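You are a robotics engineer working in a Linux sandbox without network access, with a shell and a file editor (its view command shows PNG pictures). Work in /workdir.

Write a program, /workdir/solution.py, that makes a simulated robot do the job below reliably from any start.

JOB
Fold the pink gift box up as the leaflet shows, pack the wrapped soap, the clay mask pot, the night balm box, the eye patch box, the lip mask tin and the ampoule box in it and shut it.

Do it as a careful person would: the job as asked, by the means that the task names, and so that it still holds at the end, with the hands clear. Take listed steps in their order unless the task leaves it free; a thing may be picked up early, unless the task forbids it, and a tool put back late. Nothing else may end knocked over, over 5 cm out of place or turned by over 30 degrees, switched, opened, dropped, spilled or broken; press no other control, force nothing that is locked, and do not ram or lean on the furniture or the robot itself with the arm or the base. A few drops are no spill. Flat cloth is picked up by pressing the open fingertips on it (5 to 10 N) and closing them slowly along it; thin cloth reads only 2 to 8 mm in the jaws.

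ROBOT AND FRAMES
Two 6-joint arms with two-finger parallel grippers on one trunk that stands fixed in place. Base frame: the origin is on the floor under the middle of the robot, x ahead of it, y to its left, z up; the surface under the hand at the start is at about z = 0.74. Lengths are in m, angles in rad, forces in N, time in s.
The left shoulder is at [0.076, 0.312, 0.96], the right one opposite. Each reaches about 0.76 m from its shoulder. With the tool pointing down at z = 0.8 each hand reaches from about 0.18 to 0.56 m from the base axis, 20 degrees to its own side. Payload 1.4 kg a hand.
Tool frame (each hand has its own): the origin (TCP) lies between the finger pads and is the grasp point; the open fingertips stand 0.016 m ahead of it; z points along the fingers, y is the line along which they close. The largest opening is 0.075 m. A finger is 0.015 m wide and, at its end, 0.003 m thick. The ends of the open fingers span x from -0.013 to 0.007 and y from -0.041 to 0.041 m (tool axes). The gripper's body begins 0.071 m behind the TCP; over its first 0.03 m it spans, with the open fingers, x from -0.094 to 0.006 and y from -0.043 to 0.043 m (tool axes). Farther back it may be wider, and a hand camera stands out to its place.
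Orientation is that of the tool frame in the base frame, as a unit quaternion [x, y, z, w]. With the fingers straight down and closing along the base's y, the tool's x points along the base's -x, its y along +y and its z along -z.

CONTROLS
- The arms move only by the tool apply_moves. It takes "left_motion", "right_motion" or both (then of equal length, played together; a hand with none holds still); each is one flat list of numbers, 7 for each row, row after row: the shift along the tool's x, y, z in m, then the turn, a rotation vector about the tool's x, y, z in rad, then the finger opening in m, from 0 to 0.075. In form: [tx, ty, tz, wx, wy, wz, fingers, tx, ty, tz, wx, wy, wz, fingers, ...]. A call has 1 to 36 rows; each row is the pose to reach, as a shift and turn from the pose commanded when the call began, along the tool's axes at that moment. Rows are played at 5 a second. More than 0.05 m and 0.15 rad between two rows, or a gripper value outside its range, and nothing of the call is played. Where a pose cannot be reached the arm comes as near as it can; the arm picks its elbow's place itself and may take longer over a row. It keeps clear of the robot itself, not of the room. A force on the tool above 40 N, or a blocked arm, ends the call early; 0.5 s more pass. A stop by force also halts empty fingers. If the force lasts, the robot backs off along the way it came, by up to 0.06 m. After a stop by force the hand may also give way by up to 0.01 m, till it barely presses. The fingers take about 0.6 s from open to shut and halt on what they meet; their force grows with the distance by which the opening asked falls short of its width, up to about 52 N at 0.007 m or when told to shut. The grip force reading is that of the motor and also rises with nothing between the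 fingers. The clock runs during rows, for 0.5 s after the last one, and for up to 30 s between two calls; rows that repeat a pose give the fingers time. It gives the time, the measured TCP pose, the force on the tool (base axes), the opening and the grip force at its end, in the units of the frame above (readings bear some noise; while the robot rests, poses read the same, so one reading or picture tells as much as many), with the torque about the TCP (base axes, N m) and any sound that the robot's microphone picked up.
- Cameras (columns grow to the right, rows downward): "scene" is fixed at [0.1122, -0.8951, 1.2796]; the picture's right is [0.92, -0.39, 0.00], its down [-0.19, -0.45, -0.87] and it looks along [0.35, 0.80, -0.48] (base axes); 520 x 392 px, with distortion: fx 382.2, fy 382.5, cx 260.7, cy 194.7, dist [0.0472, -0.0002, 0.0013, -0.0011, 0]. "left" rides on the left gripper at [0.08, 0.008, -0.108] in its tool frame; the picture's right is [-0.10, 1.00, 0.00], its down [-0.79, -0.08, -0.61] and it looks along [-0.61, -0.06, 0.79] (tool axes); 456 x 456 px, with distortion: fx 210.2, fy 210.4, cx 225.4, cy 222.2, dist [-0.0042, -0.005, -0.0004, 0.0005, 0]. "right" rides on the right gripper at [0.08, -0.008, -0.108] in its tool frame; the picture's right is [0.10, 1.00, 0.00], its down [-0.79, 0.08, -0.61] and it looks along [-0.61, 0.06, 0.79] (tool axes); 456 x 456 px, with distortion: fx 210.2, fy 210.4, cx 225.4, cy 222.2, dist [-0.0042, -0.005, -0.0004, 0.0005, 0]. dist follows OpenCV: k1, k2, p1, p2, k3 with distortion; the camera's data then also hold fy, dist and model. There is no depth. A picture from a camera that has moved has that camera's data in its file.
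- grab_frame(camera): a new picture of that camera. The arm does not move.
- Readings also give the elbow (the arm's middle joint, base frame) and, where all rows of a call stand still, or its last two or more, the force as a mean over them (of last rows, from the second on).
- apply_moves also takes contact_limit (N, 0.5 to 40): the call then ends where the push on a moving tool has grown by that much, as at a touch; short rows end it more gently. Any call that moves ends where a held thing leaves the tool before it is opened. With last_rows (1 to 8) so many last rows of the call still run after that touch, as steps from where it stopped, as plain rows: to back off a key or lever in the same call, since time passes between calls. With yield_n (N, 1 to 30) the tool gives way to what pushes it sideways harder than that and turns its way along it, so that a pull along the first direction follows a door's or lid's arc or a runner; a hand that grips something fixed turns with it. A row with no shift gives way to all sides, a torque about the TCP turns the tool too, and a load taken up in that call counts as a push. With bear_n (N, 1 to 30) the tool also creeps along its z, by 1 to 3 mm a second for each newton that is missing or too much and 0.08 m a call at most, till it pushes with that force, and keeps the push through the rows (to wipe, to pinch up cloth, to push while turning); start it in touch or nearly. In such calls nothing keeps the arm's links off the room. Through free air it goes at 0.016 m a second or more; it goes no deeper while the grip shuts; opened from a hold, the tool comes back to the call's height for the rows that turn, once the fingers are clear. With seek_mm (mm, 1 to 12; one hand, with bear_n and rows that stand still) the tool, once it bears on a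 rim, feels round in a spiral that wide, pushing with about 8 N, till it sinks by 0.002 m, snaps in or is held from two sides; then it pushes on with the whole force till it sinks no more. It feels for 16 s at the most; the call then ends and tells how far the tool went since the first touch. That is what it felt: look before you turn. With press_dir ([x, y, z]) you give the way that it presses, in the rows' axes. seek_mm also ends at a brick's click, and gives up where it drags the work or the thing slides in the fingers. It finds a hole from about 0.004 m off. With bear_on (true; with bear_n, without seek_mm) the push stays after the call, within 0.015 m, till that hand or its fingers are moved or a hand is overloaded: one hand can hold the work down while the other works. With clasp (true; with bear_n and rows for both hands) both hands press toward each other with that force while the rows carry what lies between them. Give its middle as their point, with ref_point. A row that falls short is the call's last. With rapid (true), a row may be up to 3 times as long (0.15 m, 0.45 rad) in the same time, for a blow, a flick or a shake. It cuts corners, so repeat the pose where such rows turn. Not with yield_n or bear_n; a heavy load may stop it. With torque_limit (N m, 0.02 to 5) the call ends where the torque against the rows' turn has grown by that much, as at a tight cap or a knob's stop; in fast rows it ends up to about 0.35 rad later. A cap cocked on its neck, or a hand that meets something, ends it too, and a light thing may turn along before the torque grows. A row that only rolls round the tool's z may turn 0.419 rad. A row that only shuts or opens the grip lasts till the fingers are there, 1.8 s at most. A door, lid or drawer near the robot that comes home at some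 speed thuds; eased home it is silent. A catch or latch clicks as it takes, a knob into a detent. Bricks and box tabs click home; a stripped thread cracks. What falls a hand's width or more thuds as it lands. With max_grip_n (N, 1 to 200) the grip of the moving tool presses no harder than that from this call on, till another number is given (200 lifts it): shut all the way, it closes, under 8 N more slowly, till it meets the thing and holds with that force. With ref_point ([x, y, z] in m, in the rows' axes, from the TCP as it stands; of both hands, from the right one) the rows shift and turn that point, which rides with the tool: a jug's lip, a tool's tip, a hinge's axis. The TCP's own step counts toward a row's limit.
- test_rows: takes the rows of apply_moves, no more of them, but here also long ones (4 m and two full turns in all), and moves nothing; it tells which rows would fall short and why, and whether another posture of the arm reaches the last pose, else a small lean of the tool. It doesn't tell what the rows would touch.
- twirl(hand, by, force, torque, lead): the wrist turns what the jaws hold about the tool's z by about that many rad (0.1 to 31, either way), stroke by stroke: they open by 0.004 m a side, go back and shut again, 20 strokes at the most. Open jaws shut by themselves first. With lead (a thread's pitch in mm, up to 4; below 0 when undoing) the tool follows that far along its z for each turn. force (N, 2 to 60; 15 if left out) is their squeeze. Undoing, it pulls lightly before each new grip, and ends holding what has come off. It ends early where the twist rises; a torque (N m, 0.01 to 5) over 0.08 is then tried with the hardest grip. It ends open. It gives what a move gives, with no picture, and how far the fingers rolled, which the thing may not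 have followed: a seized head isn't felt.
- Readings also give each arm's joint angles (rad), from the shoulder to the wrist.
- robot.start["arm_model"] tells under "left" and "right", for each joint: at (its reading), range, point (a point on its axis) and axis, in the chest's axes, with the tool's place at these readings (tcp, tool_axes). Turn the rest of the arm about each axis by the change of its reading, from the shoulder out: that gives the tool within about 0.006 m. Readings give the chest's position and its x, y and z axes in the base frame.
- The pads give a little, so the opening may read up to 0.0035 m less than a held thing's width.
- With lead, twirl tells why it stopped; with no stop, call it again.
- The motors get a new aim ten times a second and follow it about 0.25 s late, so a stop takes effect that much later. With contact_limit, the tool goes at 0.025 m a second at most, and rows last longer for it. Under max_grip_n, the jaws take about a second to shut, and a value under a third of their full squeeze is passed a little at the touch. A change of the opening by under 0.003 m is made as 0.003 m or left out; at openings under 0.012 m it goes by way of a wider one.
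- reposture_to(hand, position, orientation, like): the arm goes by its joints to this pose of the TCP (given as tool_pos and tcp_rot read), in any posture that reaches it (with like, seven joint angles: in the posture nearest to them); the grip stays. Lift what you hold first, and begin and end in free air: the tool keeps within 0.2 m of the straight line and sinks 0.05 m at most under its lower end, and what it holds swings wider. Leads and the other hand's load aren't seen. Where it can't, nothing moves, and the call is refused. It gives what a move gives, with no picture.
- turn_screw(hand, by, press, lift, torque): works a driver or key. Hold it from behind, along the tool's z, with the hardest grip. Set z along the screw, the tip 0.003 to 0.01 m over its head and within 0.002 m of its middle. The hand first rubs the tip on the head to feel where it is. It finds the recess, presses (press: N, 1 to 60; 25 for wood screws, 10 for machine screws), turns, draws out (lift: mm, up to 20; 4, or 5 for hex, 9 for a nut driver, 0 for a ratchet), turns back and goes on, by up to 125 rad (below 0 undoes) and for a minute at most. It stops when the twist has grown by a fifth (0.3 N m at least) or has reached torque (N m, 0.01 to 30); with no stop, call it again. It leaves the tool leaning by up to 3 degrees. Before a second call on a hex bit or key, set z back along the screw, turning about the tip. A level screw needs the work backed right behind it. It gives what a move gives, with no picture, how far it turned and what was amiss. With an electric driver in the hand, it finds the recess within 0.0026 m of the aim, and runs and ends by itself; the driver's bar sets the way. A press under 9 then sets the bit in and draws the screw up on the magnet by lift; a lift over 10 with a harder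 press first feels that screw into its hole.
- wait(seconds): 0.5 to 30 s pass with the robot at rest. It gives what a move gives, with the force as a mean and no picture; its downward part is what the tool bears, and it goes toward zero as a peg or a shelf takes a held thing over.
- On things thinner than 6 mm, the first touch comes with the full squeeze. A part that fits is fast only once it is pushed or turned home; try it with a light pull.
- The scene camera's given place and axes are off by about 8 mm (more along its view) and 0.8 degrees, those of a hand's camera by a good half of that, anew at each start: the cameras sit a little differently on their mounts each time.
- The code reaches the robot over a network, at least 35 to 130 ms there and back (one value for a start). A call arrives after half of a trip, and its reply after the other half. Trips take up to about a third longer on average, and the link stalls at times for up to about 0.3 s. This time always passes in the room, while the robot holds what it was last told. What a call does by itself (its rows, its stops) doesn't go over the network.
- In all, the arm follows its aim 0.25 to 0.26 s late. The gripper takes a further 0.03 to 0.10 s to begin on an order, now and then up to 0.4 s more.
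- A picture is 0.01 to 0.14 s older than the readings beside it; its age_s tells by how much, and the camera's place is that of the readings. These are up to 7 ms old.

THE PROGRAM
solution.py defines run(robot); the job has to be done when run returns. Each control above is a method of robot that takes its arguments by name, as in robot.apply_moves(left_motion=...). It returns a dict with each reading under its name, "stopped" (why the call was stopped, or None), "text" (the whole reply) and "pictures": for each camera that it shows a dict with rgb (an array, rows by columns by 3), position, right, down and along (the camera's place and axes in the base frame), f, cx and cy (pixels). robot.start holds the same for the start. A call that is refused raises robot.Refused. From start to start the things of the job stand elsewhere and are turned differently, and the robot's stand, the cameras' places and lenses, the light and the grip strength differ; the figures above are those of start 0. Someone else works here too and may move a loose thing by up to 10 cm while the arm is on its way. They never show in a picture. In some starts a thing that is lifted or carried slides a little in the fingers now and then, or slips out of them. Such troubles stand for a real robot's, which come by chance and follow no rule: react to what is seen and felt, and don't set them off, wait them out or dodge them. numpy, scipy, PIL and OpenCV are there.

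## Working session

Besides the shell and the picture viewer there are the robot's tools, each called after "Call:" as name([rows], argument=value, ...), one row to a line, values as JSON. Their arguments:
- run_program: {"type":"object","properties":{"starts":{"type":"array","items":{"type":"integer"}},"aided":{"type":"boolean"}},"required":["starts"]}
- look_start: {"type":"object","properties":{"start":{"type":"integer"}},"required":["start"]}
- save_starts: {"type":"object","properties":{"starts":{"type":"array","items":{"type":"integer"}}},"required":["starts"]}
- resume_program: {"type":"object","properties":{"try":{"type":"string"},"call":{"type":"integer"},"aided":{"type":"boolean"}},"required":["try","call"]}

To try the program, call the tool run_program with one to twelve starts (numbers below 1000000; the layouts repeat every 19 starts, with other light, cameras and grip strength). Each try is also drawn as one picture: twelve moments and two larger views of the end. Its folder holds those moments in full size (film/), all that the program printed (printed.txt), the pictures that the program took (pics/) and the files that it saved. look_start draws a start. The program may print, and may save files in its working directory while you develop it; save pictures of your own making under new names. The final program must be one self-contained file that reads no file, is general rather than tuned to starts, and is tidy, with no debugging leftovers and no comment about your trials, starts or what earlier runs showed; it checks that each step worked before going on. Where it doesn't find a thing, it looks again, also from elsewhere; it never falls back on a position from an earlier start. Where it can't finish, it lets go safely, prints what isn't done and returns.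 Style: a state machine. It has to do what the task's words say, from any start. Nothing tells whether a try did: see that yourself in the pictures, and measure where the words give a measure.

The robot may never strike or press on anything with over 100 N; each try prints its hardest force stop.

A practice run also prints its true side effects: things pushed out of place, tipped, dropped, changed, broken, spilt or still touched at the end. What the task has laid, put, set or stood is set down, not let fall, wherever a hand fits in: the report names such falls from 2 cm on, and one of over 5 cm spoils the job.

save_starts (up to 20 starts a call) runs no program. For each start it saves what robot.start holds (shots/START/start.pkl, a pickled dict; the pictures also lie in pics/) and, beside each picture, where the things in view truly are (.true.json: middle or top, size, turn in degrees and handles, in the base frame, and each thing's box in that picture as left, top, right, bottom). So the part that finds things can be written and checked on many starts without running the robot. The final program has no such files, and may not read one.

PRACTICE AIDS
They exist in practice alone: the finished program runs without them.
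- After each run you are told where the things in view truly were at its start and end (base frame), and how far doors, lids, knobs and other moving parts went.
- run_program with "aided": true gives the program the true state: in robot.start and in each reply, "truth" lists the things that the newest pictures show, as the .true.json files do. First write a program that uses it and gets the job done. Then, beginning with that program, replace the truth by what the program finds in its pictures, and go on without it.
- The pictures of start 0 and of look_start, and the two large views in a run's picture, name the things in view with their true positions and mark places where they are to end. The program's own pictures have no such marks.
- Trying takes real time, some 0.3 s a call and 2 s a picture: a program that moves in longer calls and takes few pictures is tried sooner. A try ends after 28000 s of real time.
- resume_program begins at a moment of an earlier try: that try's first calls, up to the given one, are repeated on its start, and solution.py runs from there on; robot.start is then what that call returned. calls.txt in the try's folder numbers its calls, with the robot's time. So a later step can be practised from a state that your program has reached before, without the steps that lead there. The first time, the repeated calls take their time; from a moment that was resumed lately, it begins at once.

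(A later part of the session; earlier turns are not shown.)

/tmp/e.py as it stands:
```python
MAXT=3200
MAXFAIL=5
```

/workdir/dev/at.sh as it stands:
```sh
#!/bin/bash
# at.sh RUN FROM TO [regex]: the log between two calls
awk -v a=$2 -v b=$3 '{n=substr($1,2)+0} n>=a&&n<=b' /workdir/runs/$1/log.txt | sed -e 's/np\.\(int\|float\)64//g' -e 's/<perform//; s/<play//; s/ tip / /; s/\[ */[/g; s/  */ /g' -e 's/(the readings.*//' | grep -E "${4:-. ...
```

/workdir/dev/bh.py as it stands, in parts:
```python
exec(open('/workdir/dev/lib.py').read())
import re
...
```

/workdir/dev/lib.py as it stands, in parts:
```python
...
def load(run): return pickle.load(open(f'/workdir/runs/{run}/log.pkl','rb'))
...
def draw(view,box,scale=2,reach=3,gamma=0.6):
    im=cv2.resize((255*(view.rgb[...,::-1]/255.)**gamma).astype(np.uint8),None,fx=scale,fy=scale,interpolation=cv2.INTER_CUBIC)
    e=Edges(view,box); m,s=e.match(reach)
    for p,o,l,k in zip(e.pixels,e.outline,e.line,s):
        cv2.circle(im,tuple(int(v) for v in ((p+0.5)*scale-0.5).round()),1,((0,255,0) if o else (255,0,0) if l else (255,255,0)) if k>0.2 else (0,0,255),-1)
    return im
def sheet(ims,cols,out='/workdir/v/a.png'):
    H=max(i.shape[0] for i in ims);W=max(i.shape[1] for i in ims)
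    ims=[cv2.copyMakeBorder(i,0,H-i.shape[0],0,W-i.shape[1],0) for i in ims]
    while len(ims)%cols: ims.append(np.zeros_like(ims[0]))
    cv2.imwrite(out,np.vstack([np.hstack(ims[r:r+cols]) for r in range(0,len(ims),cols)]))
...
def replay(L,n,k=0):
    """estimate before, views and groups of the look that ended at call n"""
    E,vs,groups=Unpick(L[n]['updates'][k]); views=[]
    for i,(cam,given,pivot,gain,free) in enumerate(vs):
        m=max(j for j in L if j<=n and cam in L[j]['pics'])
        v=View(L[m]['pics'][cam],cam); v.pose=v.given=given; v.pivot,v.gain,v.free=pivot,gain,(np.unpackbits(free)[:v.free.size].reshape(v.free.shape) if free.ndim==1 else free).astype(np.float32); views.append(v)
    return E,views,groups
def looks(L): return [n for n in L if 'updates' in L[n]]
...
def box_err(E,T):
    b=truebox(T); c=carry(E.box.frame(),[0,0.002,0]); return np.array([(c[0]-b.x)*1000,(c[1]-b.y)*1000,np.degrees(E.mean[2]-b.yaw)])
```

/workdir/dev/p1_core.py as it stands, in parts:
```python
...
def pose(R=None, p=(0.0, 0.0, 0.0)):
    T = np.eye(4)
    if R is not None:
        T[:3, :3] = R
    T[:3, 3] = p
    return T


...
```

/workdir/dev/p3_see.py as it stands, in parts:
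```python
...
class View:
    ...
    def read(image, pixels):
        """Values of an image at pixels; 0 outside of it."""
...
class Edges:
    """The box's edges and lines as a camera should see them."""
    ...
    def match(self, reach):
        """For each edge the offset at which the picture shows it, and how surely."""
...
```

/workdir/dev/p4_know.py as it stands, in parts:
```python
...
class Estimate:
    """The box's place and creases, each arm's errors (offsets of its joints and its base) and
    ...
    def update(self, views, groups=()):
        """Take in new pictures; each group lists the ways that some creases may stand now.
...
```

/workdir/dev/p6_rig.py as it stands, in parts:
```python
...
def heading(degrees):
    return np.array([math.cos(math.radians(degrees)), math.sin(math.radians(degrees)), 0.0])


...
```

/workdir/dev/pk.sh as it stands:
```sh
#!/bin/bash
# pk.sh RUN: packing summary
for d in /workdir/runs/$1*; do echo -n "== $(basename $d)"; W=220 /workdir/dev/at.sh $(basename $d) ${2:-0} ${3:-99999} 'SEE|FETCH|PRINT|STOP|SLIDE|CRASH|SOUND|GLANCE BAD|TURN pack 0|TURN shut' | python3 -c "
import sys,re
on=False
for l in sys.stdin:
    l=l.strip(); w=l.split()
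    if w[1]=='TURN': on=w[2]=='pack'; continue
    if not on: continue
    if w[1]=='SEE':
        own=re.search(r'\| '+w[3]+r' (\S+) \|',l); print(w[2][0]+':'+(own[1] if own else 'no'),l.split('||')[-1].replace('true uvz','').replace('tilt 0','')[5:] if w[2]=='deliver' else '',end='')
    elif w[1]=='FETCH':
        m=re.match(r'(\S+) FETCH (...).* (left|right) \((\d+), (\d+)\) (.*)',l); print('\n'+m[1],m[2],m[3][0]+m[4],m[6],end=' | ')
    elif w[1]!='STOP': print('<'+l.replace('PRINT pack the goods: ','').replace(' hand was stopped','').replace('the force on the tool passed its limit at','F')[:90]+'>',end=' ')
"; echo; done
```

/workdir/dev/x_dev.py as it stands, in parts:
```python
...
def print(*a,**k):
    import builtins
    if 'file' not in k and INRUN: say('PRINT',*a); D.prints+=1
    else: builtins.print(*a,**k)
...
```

Call:
resume_program(try="074_start2", call=697, aided=true)

```text
start 2: the program ran to its end; ended at 2125 s after 633 calls; force stops 0; side effects: none; picture: runs/075_start2/film.png
truly, at the start (base frame, m): pink gift box middle [0.385, -0.135, 0.741], turned 151.0 degrees; wrapped soap middle [0.51, 0.266, 0.755], turned -89.0 degrees; pink gift box inside top [0.384, -0.136, 0.742], turned 151.0 degrees; clay mask pot middle [0.519, 0.176, 0.755], turned -72.0 degrees; night balm box middle [0.598, 0.184, 0.755], turned -90.0 degrees; eye patch box middle [0.43, 0.258, 0.754], turned -80.0 degrees; lip mask tin middle [0.439, 0.168, 0.753], turned -93.0 degrees; ampoule box middle [0.59, 0.274, 0.753], turned -81.0 degrees; pink gift box right side middle [0.278, -0.076, 0.741], turned to 0.0 degrees (shut 90.0, open 0.0); pink gift box right front ear middle [0.327, 0.013, 0.741], turned to -0.0 degrees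 (shut 90.0, open 0.0); pink gift box right back ear middle [0.23, -0.164, 0.741], turned to 0.0 degrees (shut 90.0, open 0.0); pink gift box front wall middle [0.433, -0.047, 0.741], turned to -0.0 degrees (shut 90.0, open 0.0); pink gift box wall top middle [0.447, -0.022, 0.741], turned to -0.0 degrees (shut 90.0, open 0.0); pink gift box back wall middle [0.336, -0.223, 0.741], turned to -0.0 degrees (shut 90.0, open 0.0); pink gift box inner wall middle [0.46, 0.003, 0.741], turned to -0.0 degrees (shut 90.0, open 0.0); pink gift box right lid wing middle [0.189, -0.257, 0.741], turned to 0.0 degrees (shut 90.0, open 0.0)
truly, at the end (base frame, m): pink gift box middle [0.338, -0.035, 0.741], turned 177.0 degrees; wrapped soap middle [0.519, 0.265, 0.755], turned -88.0 degrees; pink gift box inside top [0.337, -0.036, 0.742], turned 177.0 degrees; clay mask pot middle [0.448, 0.161, 0.755], turned -77.0 degrees; night balm box middle [0.589, 0.189, 0.755], turned -91.0 degrees; eye patch box middle [0.439, 0.262, 0.754], turned -77.0 degrees; lip mask tin middle [0.343, -0.004, 0.751], turned 39.0 degrees; ampoule box middle [0.496, 0.46, 0.749], turned -120.0 degrees; pink gift box lid flap middle [0.323, -0.292, 0.844], turned to 46.8 degrees (shut 90.0, open 0.0); pink gift box right lid wing middle [0.236, -0.21, 0.813], turned to 93.1 degrees (shut 90.0, open 0.0); pink gift box lid middle [0.327, -0.221, 0.793], turned to -0.9 degrees (shut 90.0, open 0.0); pink gift box left lid wing middle [0.419, -0.221, 0.813], turned to 92.0 degrees (shut 90.0, open 0.0); pink gift box back wall middle [0.332, -0.133, 0.752], turned to 25.5 degrees (shut 90.0, open 0.0); pink gift box right back ear middle [0.265, -0.102, 0.767], turned to 92.5 degrees (shut 90.0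, open 0.0); pink gift box left back ear middle [0.401, -0.109, 0.766], turned to 93.5 degrees (shut 90.0, open 0.0); goods tray middle [0.515, 0.221, 0.747], turned -84.0 degrees
truly, parts that move: pink gift box right side turns from 90 (shut) to 0 (open) degrees: 0 at the start, 0 to 159.2 on the way, 89.7 at the end; pink gift box right front ear turns from 90 (shut) to 0 (open) degrees: -0 at the start, -48.3 to 144.3 on the way, 89.6 at the end; pink gift box right back ear turns from 90 (shut) to 0 (open) degrees: 0 at the start, -48.7 to 172 on the way, 92.5 at the end; pink gift box front wall turns from 90 (shut) to 0 (open) degrees: -0 at the start, -1.4 to 90.8 on the way, 89.5 at the end; pink gift box wall top turns from 90 (shut) to 0 (open) degrees: -0 at the start, -0.2 to 96.3 on the way, 94.8 at the end; pink gift box back wall turns from 90 (shut) to 0 (open) degrees: -0 at the start, -1.3 to 25.8 on the way, 25.5 at the end; pink gift box inner wall turns from 90 (shut) to 0 (open) degrees: -0 at the start, -0 to 152.6 on the way, 84.4 at the end; pink gift box right lid wing turns from 90 (shut) to 0 (open) degrees: 0 at the start, 0 to 172 on the way, 93.1 at the end
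```

```bash
cd /workdir; dev/pk.sh 075; dev/seq.sh 075
```

```text
== 075_start2s:no s:-5,9 
#703 lip l0 w42 seat 0 32 0 0.0 | t:-4,5 t:-3,5 d:no  [1 33 11] yaw 42 <#720 SLIDE by -90 45 0 haul> 
#736 eye l10 w44 seat 54 -30 0 2.0 | t:-1,2,-2 t:-2,2,-1 <#748 GLANCE BAD False 0.32 at 0.339 -0.030 -4 err [1. 6.8 -0.5] near 91/90? far 92/91 fron> <#754 the box isn't where it was> s:-5,6,-1 
#763 eye l10 w44 seat 54 -30 0 1.9 | t:-5,10,0 t:-5,10,0 <#775 GLANCE BAD False 0.32 at 0.339 -0.030 -4 err [1. 6.8 -0.5] near 91/90? far 92/91 fron> <#782 the box isn't where it was> s:-6,5,-1 
#790 eye l10 w44 seat 54 -30 0 2.6 | t:-5,10,-1 t:-4,9,-2 <#801 GLANCE BAD False 0.35 at 0.339 -0.030 -4 err [1. 6.8 -0.5] near 91/90? far 92/91 fron> <#808 the box isn't where it was> s:-4,5,-1 
#817 cla l0 w46 seat -56 32 0 1.0 | t:-3,7 
#820 cla l0 w46 seat -56 32 0 1.0 | t:-3,5 t:-4,5 <#832 GLANCE BAD False 0.29 at 0.339 -0.030 -4 err [1. 6.8 -0.5] near 91/90 far 92/91? fron> <#838 the box isn't where it was> s:-5,6 
#847 cla l0 w46 seat -56 32 0 1.1 | t:-4,5 t:-3,5 <#858 GLANCE BAD False 0.29 at 0.339 -0.030 -4 err [1. 6.8 -0.5] near 91/90 far 92/91? fron> <#865 the box isn't where it was> s:-4,6 
#874 wra l10 w42 seat -56 -30 0 2.0 | t:-3,9,-1 t:-2,10,-1 <#886 GLANCE BAD False 0.30 at 0.339 -0.030 -4 err [1. 6.8 -0.5] near 91/90 far 92/91? fron> <#894 the box isn't where it was> s:-4,5,-1 
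#903 wra l10 w42 seat -56 -30 0 1.5 | t:-3,9,-1 t:-3,9,-1 <#916 GLANCE BAD False 0.30 at 0.339 -0.030 -4 err [1. 6.8 -0.5] near 91/90 far 92/91? fron> <#923 the box isn't where it was> s:-4,7,-1 
#932 wra l10 w42 seat -56 -30 0 3.3 | t:-1,3,-0 t:-2,1,-0 <#944 GLANCE BAD False 0.26 at 0.339 -0.030 -4 err [1. 6.8 -0.5] near 91/90 far 92/91? fron> <#951 the box isn't where it was> s:-4,8,-2 
#960 nig l20 w46 seat 56 32 0 4.0 | t:2,6,-1 t:5,8,-1 <#973 GLANCE BAD False 0.28 at 0.339 -0.030 -4 err [1. 6.8 -0.5] near 91/90 far 92/91 front> <#980 the box isn't where it was> s:-7,6,1 
#989 nig l20 w46 seat 56 32 0 4.5 | t:1,7,-1 t:2,8,-1 <#1001 GLANCE BAD False 0.29 at 0.339 -0.030 -4 err [1. 6.8 -0.5] near 91/90 far 92/91 fron> <#1007 the box isn't where it was> s:-7,5,-2 
#1016 nig l20 w46 seat 56 32 0 4.0 | t:1,6,0 t:1,8,-1 <#1028 GLANCE BAD False 0.29 at 0.339 -0.030 -4 err [1. 6.8 -0.5] near 91/90 far 92/91 fron> <#1034 the box isn't where it was> s:-6,4,1 
#1043 amp l20 w60 spot 0.50 0.46 0.0 | t:-0,9,-1 t:1,8,-1 d:-5,8,0  [138 501 9] yaw 63 
#1059 amp l0 w34 seat 0 -30 0 0.0 | t:-5,9,0 t:-4,8,0 <#1070 GLANCE BAD False 0.35 at 0.339 -0.030 -4 err [1. 6.8 -0.5] near 91/90 far 92/91 fron> <#1076 the box isn't where it was> s:-3,4,0 
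#1084 amp l0 w34 seat 0 -30 0 0.0 | t:-5,8,0 t:-6,8,-1 <#1095 GLANCE BAD False 0.25 at 0.339 -0.030 -4 err [1. 6.8 -0.5] near 91/90 far 92/91 fron> <#1102 the box isn't where it was> s:-3,5,1 
#1111 amp l0 w34 seat 0 -30 0 1.2 | t:-6,7,0 t:-5,7,0 <#1123 GLANCE BAD False 0.25 at 0.339 -0.030 -4 err [1. 6.8 -0.5] near 91/90 far 92/91 fron> <#1129 the box isn't where it was> s:-3,5,-1 
#1138 eye l10 w44 seat 54 -30 0 2.3 | t:0,3,-1 t:-1,3,1 <#1150 GLANCE BAD False 0.34 at 0.339 -0.030 -4 err [1. 6.8 -0.5] near 91/90? far 92/91 fro> <#1157 the box isn't where it was> s:-5,6,1 
#1166 eye l10 w44 seat 54 -30 0 2.9 | t:-5,10,1 t:-4,9,0 <#1178 GLANCE BAD False 0.32 at 0.339 -0.030 -4 err [1. 6.8 -0.5] near 91/90? far 92/91 fro> <#1185 the box isn't where it was> s:-7,6,0 
#1194 eye l10 w44 seat 54 -30 0 2.1 | t:-2,3,0 t:-2,3,1 <#1205 GLANCE BAD False 0.32 at 0.339 -0.030 -4 err [1. 6.8 -0.5] near 91/90? far 92/91 fro> <#1212 the box isn't where it was> s:-4,6,-0 
#1221 cla l0 w46 seat -56 32 0 1.0 | t:-3,6 t:-2,7 <#1233 GLANCE BAD False 0.28 at 0.339 -0.030 -4 err [1. 6.8 -0.5] near 91/90 far 92/91? fro> <#1240 the box isn't where it was> s:-4,5 
#1248 cla l0 w46 seat -56 32 0 1.0 | t:-4,4 t:-3,4 <#1259 GLANCE BAD False 0.29 at 0.339 -0.030 -4 err [1. 6.8 -0.5] near 91/90 far 92/91? fro> <#1265 the box isn't where it was> s:-4,6 
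#1274 cla l0 w46 seat -56 32 0 1.0 | t:-2,6 t:-1,7 <#1285 GLANCE BAD False 0.29 at 0.339 -0.030 -4 err [1. 6.8 -0.5] near 91/90 far 92/91? fro> <#1292 the box isn't where it was> s:-5,5 
#1301 wra l10 w42 seat -56 -30 0 1.5 | t:-3,11,-0 t:-3,10,-1 <#1314 GLANCE BAD False 0.30 at 0.339 -0.030 -4 err [1. 6.8 -0.5] near 91/90 far 92/91? fro> <#1321 the box isn't where it was> <#1330 PRINT Not done: pack the goods, shut the lid.> 
075_start2 |#697 t=1069 > <#754 the box isn't where it was> <#782 the box isn't where it was> <#808 the box isn't where it was> <#838 the box isn't where it was> <#865 the box isn't where it was> <#894 the box isn't where it was> <#923 the box isn't where it was> <#951 the box isn't where it was> <#980 the box isn't where it was> <#1007 the box isn't where it was> <#1034 the box isn't where it was> <#1076 the box isn't where it was> <#1102 the box isn't where it was> <#1129 the box isn't where it was> <#1157 the box isn't where it was> <#1185 the box isn't where it was> <#1212 the box isn't where it was> <#1240 the box isn't where it was> <#1265 the box isn't where it was> <#1292 the box isn't where it was> <#1321 the box isn't where it was> <#1330 pack the goods, shut the lid.>
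```

```bash
cd /workdir; cat dev/p4_know.py; grep -n "^def \|^class " dev/lib.py
```

```text
# ---------------------------------------------------------------- what is known

SLOT = {name: k for k, name in enumerate(["x", "y", "yaw"] + CREASES)}
OWN = len(SLOT)
ERRORS = {"left": slice(OWN, OWN + 9), "right": slice(OWN + 9, OWN + 18),
          "scene": slice(OWN + 18, OWN + 24)}
VIEW_DOUBT = np.repeat([0.0012, 0.005], 3)      # what is left of a camera's error in each picture


def choices(step=4.0, **ranges):
    """All the ways that creases may stand, from ranges in degrees."""
    found = [{}]
    for name, (low, high) in ranges.items():
        angles = np.radians(np.linspace(low, high, int((high - low) / step) + 2))
        found = [folds | {name.replace("_", " "): angle} for folds in found for angle in angles]
    return found


class Estimate:
    """The box's place and creases, each arm's errors (offsets of its joints and its base) and
    the error of the scene camera's pose, with their covariance."""

    def __init__(self):
        arm = np.diag(np.r_[np.radians([0.5, 0.4, 0.4, 3.0, 1.8, 1.8]), 0.004, 0.004, 0.004])
        arm[6, 3] = 0.25 * arm[3, 3]        # the wrist's offset is made up for at the base
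        self.mean = np.zeros(OWN + 24)
        self.cov = block_diag(np.eye(3), 1e-5 * np.eye(OWN - 3), arm @ arm.T, arm @ arm.T,
                              np.diag(np.repeat([0.008, 0.014], 3) ** 2))

    @staticmethod
    def box_of(state):
        return Box(*state[:3], dict(zip(CREASES, state[3:OWN])))

    @property
    def box(self):
        return self.box_of(self.mean)

    def angle(self, crease):
        return math.degrees(self.mean[SLOT[crease]])

    def doubt(self, name):
        return math.sqrt(self.cov[SLOT[name], SLOT[name]])

    def assume(self, name, value, doubt):
        k = SLOT[name]
        self.cov[k], self.cov[:, k] = 0, 0
        self.mean[k], self.cov[k, k] = value, doubt ** 2

    def loosen(self, doubt, *names):
        for name in names:
            self.cov[SLOT[name], SLOT[name]] += doubt ** 2

    def disturb(self, doubt):
        """The box may have moved by about that much."""
        self.loosen(doubt, "x", "y")
        self.loosen(5 * doubt, "yaw")

    def place(self, box, doubt):
        for name, value, scale in (("x", box.x, 1), ("y", box.y, 1), ("yaw", box.yaw, 5)):
            self.assume(name, value, scale * doubt)

    @staticmethod
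    def arm_gain(J):
        """How an arm's errors move its tool."""
        return np.c_[J, np.eye(6)[:, :3]]

    def arm_error(self, hand, J):
        return self.arm_gain(J) @ self.mean[ERRORS[hand]]

    def learn(self, hand, slopes, miss, doubt):
        """Take in one measure that depends on an arm's errors."""
        row = np.zeros(len(self.mean))
        row[ERRORS[hand]] = slopes
        spread = self.cov @ row
        gain = spread / (row @ spread + doubt ** 2)
        self.mean, self.cov = self.mean + gain * miss, self.cov - np.outer(gain, spread)

    def search(self, views, box, reach, groups=()):
        """Slide and turn the box, and try the creases' choices, till it covers the pink best."""
        def cover(box):
            return sum(view.cover(box) for view in views)
        for step in np.geomspace(max(reach / 2, 0.004), 0.002, 4):
            for group in groups if step > 0.003 else ():
                box = max((box.folded(folds) for folds in group), key=cover)
            best = cover(box)
            for _ in range(8):
                moves = [box.moved(box.x + dx, box.y + dy, box.yaw + 6 * da) for dx, dy, da
                         in step * np.vstack([np.eye(3), -np.eye(3)])]
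                moves += [box.turned(side * 6 * step, [0, v, 0])
                          for side in (1, -1) for v in (0.12, -0.15)]
                scores = [cover(moved) for moved in moves]
                if max(scores) <= best:
                    break
                box, best = moves[int(np.argmax(scores))], max(scores)
        return box

    def refine(self, views, state, reaches, without=()):
        """Fit everything to the edges in the pictures, from a first guess. It gives the state
        with each view's own error, its information, and each view's matches."""
        size = len(self.mean)
        prior = block_diag(np.linalg.inv(self.cov), *[np.diag(VIEW_DOUBT ** -2.0)] * len(views))
        centre = np.r_[self.mean, np.zeros(6 * len(views))]
        state = np.r_[state, centre[len(state):]]
        left_out = sum((CARRIES[name] for name in without), np.zeros(len(PANELS), int)) > 0
        gains = [np.zeros((6, len(state))) for _ in views]
        for k, (view, gain) in enumerate(zip(views, gains)):
            gain[:, ERRORS[view.camera]] = view.gain
            gain[:, size + 6 * k:size + 6 * k + 6] = np.eye(6)
        for reach in reaches:
            box, rows, misses, weights, edges = self.box_of(state), [], [], [], []
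            for view, gain in zip(views, gains):
                view.correct(gain @ state)
                seen = Edges(view, box)
                miss, sure = seen.match(reach)
                own, camera = seen.slopes(box, CREASES)
                row = camera @ gain
                row[:, :OWN] = own
                rows.append(row)
                misses.append(miss)
                weights.append(0.5 * sure * ~left_out[seen.owner] * (~seen.line | (reach < 9)))
                edges.append(seen)
            step, information, weight = robust_step(
                np.vstack(rows), np.concatenate(misses), np.concatenate(weights),
                prior, state - centre, reach)
            state = state + step
        for view, gain in zip(views, gains):
            view.correct(gain @ state)
        found = 2 * weight[np.concatenate([seen.outline for seen in edges])]
        return state, information, found

    def update(self, views, groups=()):
        """Take in new pictures; each group lists the ways that some creases may stand now.
        It tells whether the pictures bear the box out, and only then keeps what they show."""
        for view in views:
            view.correct(view.gain @ self.mean[ERRORS[view.camera]])
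        box = self.search(views, self.box, 2 * self.doubt("x"), groups)
        loose = [name for group in groups for name in group[0]]
        for name in loose:
            self.assume(name, box.folds[name], 0.15)
        unsure = any(np.diag(self.cov)[ERRORS[view.camera]][3] > 4e-4 for view in views)
        state = self.refine(views, np.r_[box.x, box.y, box.yaw, self.mean[3:]],
                            (24, 17, 12, 8, 5) if unsure else (10, 7, 5), loose)[0]
        for group in groups:
            box = self.box_of(state)
            boxes = sorted((box.folded(folds) for folds in group),
                           key=lambda box: -sum(view.cover(box) for view in views))[:40]
            box = max(boxes, key=lambda box: sum(
                Edges(view, box).evidence() + view.cover(box) / 12 for view in views))
            for name in group[0]:
                state[SLOT[name]] = self.mean[SLOT[name]] = box.folds[name]
        state, information, found = self.refine(views, state, (5, 4, 3, 3))
        self.agreement = found.sum() / (len(found) + 10)
        if self.agreement < 0.35:
            return False
        size = len(self.mean)
        self.mean, self.cov = state[:size], np.linalg.inv(information)[:size, :size]
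        return True

    def update_widely(self, views, groups=()):
        """As update; where the pictures agree only so-so, it also tries that the box has moved
        farther than was expected."""
        wide = copy.deepcopy(self)
        seen = self.update(views, groups)
        if self.agreement < 0.45:
            wide.disturb(0.02)
            if wide.update(views, groups) and wide.agreement > self.agreement + 0.02:
                self.mean, self.cov, self.agreement, seen = wide.mean, wide.cov, wide.agreement, True
        return seen

    def find(self, view):
        """Look for the box anywhere on the table, in the scene picture."""
        view.correct(self.mean[ERRORS["scene"]])
        x, y = np.meshgrid(np.arange(0.1, 0.85, 0.005), np.arange(-0.8, 0.5, 0.005))
        pink = view.read(view.pink, view.project(np.stack([x, y, np.full(x.shape, TABLE)], -1)))
        blob = largest(cv2.erode((pink > 0.2).astype(np.uint8), np.ones((3, 3))))
        if not blob.any():
            return False
        middle = self.box.moved(0, 0, 0).corners().mean(0)
        boxes = []
        for yaw in np.radians(np.arange(-180, 180, 15)):
            off = turn(UP, yaw) @ middle
            boxes.append(self.box.moved(x[blob].mean() - off[0], y[blob].mean() - off[1], yaw))
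        boxes = sorted(boxes, key=view.cover)[-8:]
        self.place(max((self.search([view], box, 0.05) for box in boxes), key=view.cover), 0.02)
        return True
4:def load(run): return pickle.load(open(f'/workdir/runs/{run}/log.pkl','rb'))
5:def meas(l,h): return pose(Rotation.from_quat(l[h+'_tcp_rot']).as_matrix(),l[h+'_tool_pos'])
7:def truebox(T):
9:def draw(view,box,scale=2,reach=3,gamma=0.6):
15:def sheet(ims,cols,out='/workdir/v/a.png'):
20:def truth(k):
26:def start(k): return pickle.load(open(f'/workdir/shots/{k}/start.pkl','rb'))
27:class R_: pass
28:def mkrig(s):
31:class _U(pickle.Unpickler):
33:def Unpick(b): return _U(io.BytesIO(b)).load()
34:def replay(L,n,k=0):
41:def looks(L): return [n for n in L if 'updates' in L[n]]
42:def snapshot(run,n): return Unpick(load(run)[n]['state'])
43:def experiment():
45:def rig_at(L,n,E=None):
49:def box_err(E,T):
```

```bash
cd /workdir; cat dev/p3_see.py; sed -n 1,200p dev/lib.py
```

```text
# ---------------------------------------------------------------- pictures

PINK = 0.13                             # card is pinker than this, the table and greys are not
PINK_STEP = 0.55                        # from the table to the card
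CORNER_SPLITS = np.cumsum([len(panel.corners) for panel in PANELS.values()])[:-1]


class View:
    """A picture with its camera."""

    def __init__(self, picture, camera="scene"):
        self.camera, self.gain = camera, np.eye(6)      # how the estimated errors move the camera
        R = np.column_stack([picture["right"], picture["down"], picture["along"]])
        self.pose = pose(Rotation.from_matrix(R).as_matrix(), picture["position"])
        self.given = self.pose
        self.pivot = self.pose[:3, 3]       # the point about which the pose is in doubt
        self.focal = np.array([picture["f"], picture.get("fy", picture["f"])])
        self.centre = np.array([picture["cx"], picture["cy"]])
        self.dist = np.array(picture.get("dist", np.zeros(5)), float)
        self.rgb = np.asarray(picture["rgb"])[..., :3]
        logs = np.log(cv2.GaussianBlur(self.rgb.astype(np.float32), (0, 0), 0.7) + 4)
        self.light = logs.mean(2)
        self.tint = logs[..., ::2] - logs[..., 1:2]         # red and blue against green
        self.pink = self.tint.sum(2)
        self.free = np.ones(self.light.shape, np.float32)   # 0 where the robot is in the way
        self.votes = None

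    def hide(self, points, margin):
        """Leave out the part of the picture that a convex body covers."""
        points = points[(points - self.pose[:3, 3]) @ self.pose[:3, 2] > 0]
        if len(points):
            hull = cv2.convexHull(self.project(points).round().astype(np.int32))
            cv2.fillConvexPoly(self.free, hull, 0)
            cv2.polylines(self.free, [hull], True, 0, 2 * margin)

    def project(self, points):
        local = (np.asarray(points, float) - self.pose[:3, 3]) @ self.pose[:3, :3]
        depth = np.maximum(local[..., 2], 0.01)
        x, y = local[..., 0] / depth, local[..., 1] / depth
        k1, k2, p1, p2, _ = self.dist
        r2 = np.minimum(x * x + y * y, 2.5)
        grow = 1 + k1 * r2 + k2 * r2 * r2
        bent = np.stack([x * grow + 2 * p1 * x * y + p2 * (r2 + 2 * x * x),
                         y * grow + 2 * p2 * x * y + p1 * (r2 + 2 * y * y)], -1)
        return bent * self.focal + self.centre

    def rays(self, pixels):
        (fx, fy), (cx, cy) = self.focal, self.centre
        flat = cv2.undistortPoints(np.asarray(pixels, float).reshape(-1, 1, 2),
                                   np.array([[fx, 0, cx], [0, fy, cy], [0, 0, 1]]), self.dist)
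        return np.c_[flat[:, 0], np.ones(len(flat))] @ self.pose[:3, :3].T

    def slope(self, points, normals):
        """How far each point moves along a picture direction for a step along x, y, z."""
        local = (points - self.pose[:3, 3]) @ self.pose[:3, :3]
        across = normals * self.focal / local[:, 2:]
        along = -(across * local[:, :2]).sum(1) / local[:, 2]
        return np.c_[across, along] @ self.pose[:3, :3].T

    def cover(self, box):
        """How well the box covers what is pink, and leaves the table bare."""
        if self.votes is None:
            votes = np.interp(self.pink, [-0.15, -0.07, 0.14, 0.24], [-1, -0.3, -0.3, 1])
            self.votes = (votes * self.free)[::2, ::2].astype(np.float32)
        mask = np.zeros(self.votes.shape, np.uint8)
        corners = (self.project(box.corners()) * 4).round().astype(np.int32)
        for polygon in np.split(corners, CORNER_SPLITS):
            cv2.fillConvexPoly(mask, polygon, 1, shift=3)
        return float(self.votes[mask > 0].sum())

    def correct(self, twist):
        self.pose = twisted(self.given, twist, self.pivot)

    @staticmethod
    def read(image, pixels):
        """Values of an image at pixels; 0 outside of it."""
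        where = np.asarray(pixels, np.float32)
        flat = where.reshape(-1, 2)
        flat = np.vstack([flat, np.zeros((-len(flat) % 1024 or 1024, 2), np.float32)])
        values = cv2.remap(image, flat.reshape(-1, 1024, 2), None, cv2.INTER_LINEAR)
        values = values.reshape(-1, *image.shape[2:])[:where.size // 2]
        return values.reshape(where.shape[:-1] + image.shape[2:])

    def across(self, image, pixels, normals, offsets):
        """Profiles of an image across edges, smoothed along them."""
        lines = pixels[:, None] + offsets[None, :, None] * normals[:, None]
        beside = normals[:, None, ::-1] * [1, -1]
        return sum(self.read(image, lines + k * beside) for k in (-1.5, 0, 1.5)) / 3


def spaced(a, b, spacing=0.006):
    count = int(np.linalg.norm(b - a) / spacing)
    return [a + (b - a) * (i + 1) / (count + 1) for i in range(count)]


def blank_marks():
    """Points round each panel, and points on the creases and slits, which show as lines while
    the card is flat there. For each: its panel, the panel across the line or -1, its place in
    the flat blank and its outward direction."""
    names, marks = list(PANELS), []
    for k, (name, panel) in enumerate(PANELS.items()):
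        for a, b, n in zip(panel.corners, np.roll(panel.corners, -1, 0), panel.normals):
            marks += [(k, -1, p, n) for p in spaced(a, b)]
            if name not in ("floor", "top", "inner") and n @ panel.out < -0.99:
                marks += [(k, names.index(panel.parent), p, n) for p in spaced(a, b)]
            elif "ear" in name and n[0] * a[0] < -0.09:
                marks += [(k, names.index(name.split()[1]), p + 0.00075 * n, n)
                          for p in spaced(a, b, 0.004)]
    return [np.array(column) for column in zip(*marks)]


MARKS = blank_marks()


class Edges:
    """The box's edges and lines as a camera should see them."""

    def __init__(self, view, box):
        frames = box.frames()
        owner, other, flat, outward = MARKS
        placed = np.array(list(frames.values()))
        T, line = placed[owner], other >= 0
        points = np.einsum("nij,nj->ni", T[:, :3, :3], flat) + T[:, :3, 3]
        outward, faces = np.einsum("nij,nj->ni", T[:, :3, :3], outward), T[:, :3, 2]
        pixels = view.project(points)
        along = view.project(points + 0.001 * np.cross(faces, outward)) - pixels
        normals = along[:, ::-1] * [1, -1] / (np.linalg.norm(along, axis=1)[:, None] + 1e-9)
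        slope = view.slope(points, normals)
        sign = np.where((slope * outward).sum(1) < 0, -1, 1)[:, None]
        normals, slope = normals * sign, slope * sign
        side = np.where(line[:, None], view.pose[:3, 3] - points, slope)
        points = points + 0.5 * CARD * faces * np.sign((side * faces).sum(1))[:, None]
        seen = ((view.read(view.free, pixels) > 0.99) & (np.linalg.norm(along, axis=1) > 0.08)
                & ((points - view.pose[:3, 3]) @ view.pose[:3, 2] > 0.03)
                & (~line | (np.abs(T - placed[other]).max((1, 2)) < 0.08)))
        owner, other, line = owner[seen], other[seen], line[seen]
        points, pixels, normals = points[seen], pixels[seen], normals[seen]
        inner, outer, beyond = (
            first_hit(frames, view.pose[:3, 3], view.rays(pixels + k * normals))
            if len(pixels) else owner for k in (-1.5, 1.5, 5.0))
        level = (outer >= 0) & (np.abs((placed[outer, :3, 2] * placed[owner, :3, 2]).sum(1)) > 0.95)
        keep = np.where(line, beyond == other,
                        (inner == owner) & ~level & ((outer < 0) == (beyond < 0)))
        self.owner, self.points, self.normals = owner[keep], points[keep], normals[keep]
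        self.line, self.outline = line[keep], (~line & (outer < 0))[keep]
        self.view, self.frames, self.pixels = view, frames, view.project(self.points)

    def strengths(self, reach):
        """How much the picture looks like each edge, at offsets up to reach pixels."""
        view = self.view
        offsets = np.arange(-reach - 4, reach + 4.1, 0.5)
        pink, light, free = (view.across(image, self.pixels, self.normals, offsets)
                             for image in (view.pink, view.light, view.free))
        count = len(offsets) - 16

        def near(values, first, last):
            return sum(values[:, 8 + k:8 + k + count] for k in range(first, last + 1)) / (
                last - first + 1)
        inside, outside = near(pink, -6, -2), near(pink, 2, 6)
        outline = (near(pink, -4, -1) - near(pink, 1, 4)) / PINK_STEP
        outline *= (inside > PINK) & (outside < PINK)
        step = [near(v, -3, -1) - near(v, 1, 3) - (near(v, -6, -4) - near(v, -3, -1)
                + near(v, 1, 3) - near(v, 4, 6)) * 2 / 3 for v in (light, pink)]
        fold = np.minimum(np.hypot(step[0] / 0.2, step[1] / 0.4), 1.2)
        line = np.tanh((near(light, -8, -5) + near(light, 5, 8) - 2 * near(light, -2, 2)) / 0.12)
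        on_card = np.minimum(inside, outside) > PINK
        strength = np.where(self.outline[:, None], outline,
                            np.where(self.line[:, None], line, fold) * on_card)
        return offsets[8:-8], strength * (near(free, -8, 8) > 0.99)

    def match(self, reach):
        """For each edge the offset at which the picture shows it, and how surely."""
        offsets, strength = self.strengths(reach)
        best = np.argmax(strength * np.exp(-0.5 * (offsets / reach) ** 2), 1)
        rows = np.arange(len(best))
        for _ in range(2):
            best = np.clip(best, 1, len(offsets) - 2)
            best += np.argmax([strength[rows, best + k] for k in (-1, 0, 1)], 0) - 1
        best = np.clip(best, 1, len(offsets) - 2)
        a, b, c = (strength[rows, best + k] for k in (-1, 0, 1))
        peak = np.clip(0.5 * (a - c) / np.minimum(a - 2 * b + c, -1e-6), -1, 1)
        sure = np.clip((b - 0.25) / 0.3, 0, 1) * np.where(self.outline, 1.0, 0.5)
        return offsets[best] + 0.5 * peak, sure

    def evidence(self):
        """How well the edges are borne out where they are expected."""
        best = np.clip(self.strengths(2)[1].max(1, initial=0), 0, 1)
        return float((best - 0.3)[~self.line].sum())

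    def slopes(self, box, creases):
        """How the edges move in the picture with the box's x, y, yaw and creases,
        and with the camera."""
        slope = self.view.slope(self.points, self.normals)
        columns = [slope[:, 0], slope[:, 1],
                   np.cross(self.points - [box.x, box.y, 0], slope)[:, 2]]
        for name in creases:
            T, panel = self.frames[name], PANELS[name]
            moves = CARRIES[name][self.owner]
            lever = np.cross(self.points - carry(T, panel.hinge), slope)
            columns.append(moves * (lever @ (T[:3, :3] @ panel.axis)))
        return np.column_stack(columns), -np.c_[slope, np.cross(self.points - self.view.pivot, slope)]


def robust_step(J, miss, sure, prior, offset, reach):
    """Least-squares step that heeds stray matches less and less."""
    step = np.zeros(len(prior))
    for scale in np.geomspace(reach, max(0.2 * reach, 0.7), 5):
        weight = sure / (1 + ((miss - J @ step) / scale) ** 2) ** 2
        normal = (J.T * weight) @ J + prior
        step = np.linalg.solve(normal, J.T @ (weight * miss) - prior @ offset)
    return step, normal, weight


def finger_outline(width):
    """The fingers' outline as the hand's camera sees it: points in the tool frame, the
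    direction of the outline there, and on which side the background is."""
    outer, inner = np.arange(0.009, -0.05, -0.004), np.arange(0.009, -0.03, -0.004)
    thick = np.interp(-outer, [-0.0098, 0.0135, 0.05], [0.002, 0.0061, 0.0211])
    pad = np.interp(-inner, [-0.0098, 0.002, 0.03], [-0.0004, -0.0002, 0.0017])
    lines, sides = [], []
    for s in (1, -1):
        lines += [np.c_[np.full(len(outer), 0.007), s * (width / 2 + thick), outer],
                  np.c_[0.93 * inner - 0.0163, s * (width / 2 + pad), inner]]
        sides += [s] * len(outer) + [-s] * len(inner)
    return np.vstack(lines), np.vstack([np.gradient(a, axis=0) for a in lines]), np.array(sides)


def fit_mount(picture, tool, width):
    """How the camera truly sits on the hand, from the fingers in its picture: a twist in the
    tool frame, and the share of their outline that was found."""
    view = View(picture)
    view.pose = view.given = inverse(tool) @ view.pose
    view.pivot = view.given[:3, 3]
    bright = np.exp(view.light / 2)
    points, along, sides = finger_outline(width)
    prior, twist = np.diag(np.repeat([0.004, 0.007], 3) ** -2.0), np.zeros(6)
    for reach in (18, 10, 6, 3, 3):
        pixels = view.project(points)
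        normals = (view.project(points + 0.1 * along) - pixels)[:, ::-1] * [1, -1]
        normals *= (np.sign(normals[:, 0]) * sides / np.linalg.norm(normals, axis=1))[:, None]
        offsets = np.arange(-reach - 2, reach + 2.1, 0.25)
        line = view.across(bright, pixels, normals, offsets)
        rise = line[:, 16:] + line[:, 12:-4] - line[:, 4:-12] - line[:, :-16]
        slope = view.slope(points, normals)
        step, _, weight = robust_step(
            -np.c_[slope, np.cross(points - view.pivot, slope)], offsets[8:-8][rise.argmax(1)],
            np.clip(rise.max(1) / 3 - 0.3, 0, 1), prior, twist, reach)
        twist += step
        view.correct(twist)
    return twist, float(weight.mean())


def hide_fingers(view, tool, width):
    for s in (1, -1):
        finger = np.array([[0.007, 0.002, 0.016], [-0.004, -0.001, 0.016], [0.007, 0.024, -0.056],
                           [-0.05, 0.0, -0.035], [0.007, 0.0, -0.056]])
        view.hide(carry(tool, (finger + [0, width / 2, 0]) * [1, s, 1]), 4)
import pickle,json,glob,os,sys,time
for f in sorted(glob.glob('/workdir/dev/p[1-9]*_*.py')): exec(compile(open(f).read(),f,'exec'))
np.set_printoptions(linewidth=200,suppress=True,precision=3)
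def load(run): return pickle.load(open(f'/workdir/runs/{run}/log.pkl','rb'))
def meas(l,h): return pose(Rotation.from_quat(l[h+'_tcp_rot']).as_matrix(),l[h+'_tool_pos'])
NAMES={'right side':'near','left side':'far','front wall':'front','wall top':'top','inner wall':'inner','back wall':'back','lid':'lid','lid flap':'flap','right lid wing':'near wing','left lid wing':'far wing','right front ear':'near front ear','left front ear':'far front ear','right back ear':'near back ear','left back ear':'far back ear'}
def truebox(T):
    b=T['pink gift box']; return Box(b['centre'][0],b['centre'][1],np.radians((b['yaw']+360)%360-180),{v:np.radians(T[k]['now']) for k,v in NAMES.items() if k in T})
def draw(view,box,scale=2,reach=3,gamma=0.6):
    im=cv2.resize((255*(view.rgb[...,::-1]/255.)**gamma).astype(np.uint8),None,fx=scale,fy=scale,interpolation=cv2.INTER_CUBIC)
    e=Edges(view,box); m,s=e.match(reach)
    for p,o,l,k in zip(e.pixels,e.outline,e.line,s):
        cv2.circle(im,tuple(int(v) for v in ((p+0.5)*scale-0.5).round()),1,((0,255,0) if o else (255,0,0) if l else (255,255,0)) if k>0.2 else (0,0,255),-1)
    return im
def sheet(ims,cols,out='/workdir/v/a.png'):
    H=max(i.shape[0] for i in ims);W=max(i.shape[1] for i in ims)
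    ims=[cv2.copyMakeBorder(i,0,H-i.shape[0],0,W-i.shape[1],0) for i in ims]
    while len(ims)%cols: ims.append(np.zeros_like(ims[0]))
    cv2.imwrite(out,np.vstack([np.hstack(ims[r:r+cols]) for r in range(0,len(ims),cols)]))
def truth(k):
    T={}
    for f in glob.glob(f'/workdir/shots/{k}/pics/*.true.json'):
        d=json.load(open(f)); d=d if isinstance(d,list) else d.get('things',d)
        for t in d: T[t['name'].replace('pink gift box ','')]=t
    return T
def start(k): return pickle.load(open(f'/workdir/shots/{k}/start.pkl','rb'))
class R_: pass
def mkrig(s):
    r=R_(); r.start=s; return Rig(r)
import io
class _U(pickle.Unpickler):
    def persistent_load(s,i): return globals()[i]
def Unpick(b): return _U(io.BytesIO(b)).load()
def replay(L,n,k=0):
    """estimate before, views and groups of the look that ended at call n"""
    E,vs,groups=Unpick(L[n]['updates'][k]); views=[]
    for i,(cam,given,pivot,gain,free) in enumerate(vs):
        m=max(j for j in L if j<=n and cam in L[j]['pics'])
        v=View(L[m]['pics'][cam],cam); v.pose=v.given=given; v.pivot,v.gain,v.free=pivot,gain,(np.unpackbits(free)[:v.free.size].reshape(v.free.shape) if free.ndim==1 else free).astype(np.float32); views.append(v)
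    return E,views,groups
def looks(L): return [n for n in L if 'updates' in L[n]]
def snapshot(run,n): return Unpick(load(run)[n]['state'])
def experiment():
    s=open('/tmp/e.py').read(); exec(s,globals())
def rig_at(L,n,E=None):
    r=R_(); r.start=L[0]['start']; rig=Rig(r); rig.reading=L[n]['last']
    if E: rig.estimate=E
    return rig
def box_err(E,T):
    b=truebox(T); c=carry(E.box.frame(),[0,0.002,0]); return np.array([(c[0]-b.x)*1000,(c[1]-b.y)*1000,np.degrees(E.mean[2]-b.yaw)])
```

```bash
cd /workdir; cat > /tmp/a.py <<'EOF'
exec(open('/workdir/dev/lib.py').read())
L=load('075_start2'); ims=[]
for n in [n for n in looks(L) if 720<n<750][-2:]:
    E,vs,g=replay(L,n); ok=E.update(vs,g); print(n,ok,E.agreement)
    for v in vs:
        im=draw(v,E.box,1); im[v.free==0]//=2; ims.append(im)
sheet(ims,2)
EOF
python3 /tmp/a.py
```

```text
736 True 0.4160961561128398
748 False 0.3189318750165895
```

View /workdir/v/a.png

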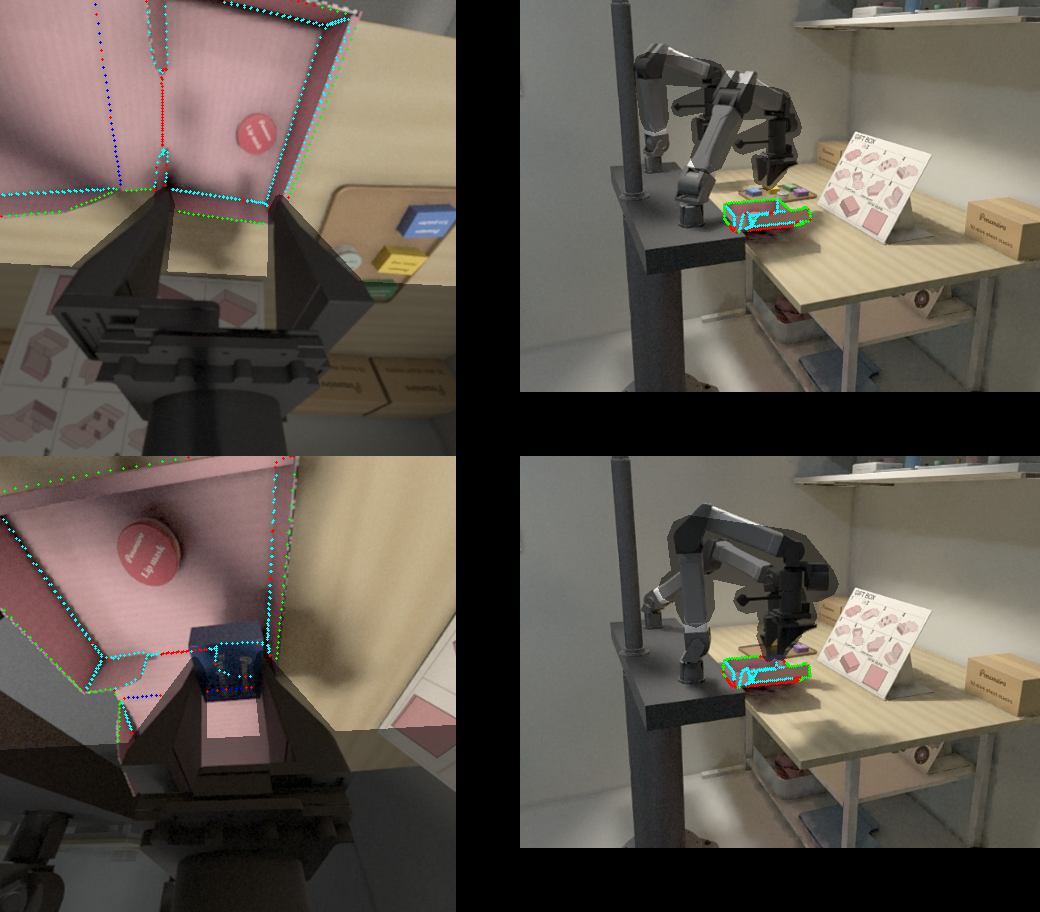

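```bash
cd /workdir; cat > /tmp/a.py <<'EOF'
exec(open('/workdir/dev/lib.py').read())
rng=np.random.default_rng(0)
def scores(E,vs,box):
    o=[]
    for v in vs:
        e=Edges(v,box)
        if not len(e.points): o.append((0,0,0,0,0,0)); continue
        m,s=e.match(4); px=v.focal[0]/np.linalg.norm(e.points-v.pose[:3,3],axis=1)
        near=np.abs(m)<1.0+0.001*px; lit=v.read(v.light,e.pixels-2*e.normals)>3.3
        ol=e.outline; fo=~e.outline&~e.line
        o.append(((s*near)[ol].sum(),ol.sum(),(s*near)[ol&lit].sum(),(ol&lit).sum(),(2*s*near)[fo].sum(),fo.sum()))
    return np.array(o)
_ref=Estimate.refine
def ref(E,*a,**k):
    r=_ref(E,*a,**k); E.last=r[0]; return r
Estimate.refine=ref
out=[]
for run in sys.argv[2:]:
    L=load(run); ns=looks(L)[3:]; ns=ns[::3] if '074' in run else ns[:8]
    for n in ns:
        for shift in (0,1):
            E,vs,g=replay(L,n)
            if len(vs)<2: continue
            if shift: a=rng.uniform(0,7); E.mean[:3]+=[*(rng.uniform(0.03,0.1)*heading(57*a)[:2]),rng.normal(0,0.2)]
            E.update(vs,g); B=copy.copy(E); B.mean=E.last; err=box_err(B,L[n]['T'])
            out.append((run,n,shift,np.hypot(*err[:2]),abs(err[2]),E.agreement,scores(E,vs,B.box)))
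pickle.dump(out,open(sys.argv[1],'wb'))
EOF
(python3 /tmp/a.py /tmp/o1.pkl 075_start2 074_start{0,1,2,3} & python3 /tmp/a.py /tmp/o2.pkl 074_start{4,5,6,7}; wait); cat > /tmp/b.py <<'EOF'
import pickle,numpy as np
np.set_printoptions(precision=2,suppress=True,linewidth=200)
o=pickle.load(open('/tmp/o1.pkl','rb'))+pickle.load(open('/tmp/o2.pkl','rb'))
good=np.array([e[3]<14 and e[4]<3 for e in o]); bad=np.array([e[3]>20 or e[4]>5 for e in o]); print(good.sum(),bad.sum(),len(o))
S=np.array([e[6] for e in o])
M={'old':np.array([e[5] for e in o]),'pool':S[:,:,0].sum(1)/(S[:,:,1].sum(1)+10),'lit':S[:,:,2].sum(1)/(S[:,:,3].sum(1)+10),'hand':S[:,0,0]/(S[:,0,1]+10),'scene':S[:,1,2]/(S[:,1,3]+10),'all':(S[:,:,2].sum(1)+S[:,:,4].sum(1))/(S[:,:,3].sum(1)+S[:,:,5].sum(1)+10)}
for k,m in M.items(): print(k,'good',np.percentile(m[good],[0,1,3,10,50]),'bad',np.percentile(m[bad],[50,90,97,99,100]))
EOF
python3 /tmp/b.py
```

```text
376 10 394
old good [0.28 0.29 0.33 0.44 0.55] bad [0.23 0.35 0.39 0.4  0.41]
pool good [0.43 0.49 0.55 0.73 0.82] bad [0.45 0.57 0.65 0.68 0.69]
lit good [0.43 0.49 0.55 0.73 0.83] bad [0.46 0.57 0.65 0.68 0.69]
hand good [0.41 0.43 0.54 0.63 0.74] bad [0.31 0.58 0.59 0.59 0.59]
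scene good [0.29 0.31 0.39 0.75 0.84] bad [0.51 0.62 0.69 0.72 0.73]
all good [0.57 0.6  0.63 0.69 0.8 ] bad [0.45 0.56 0.61 0.62 0.62]
```

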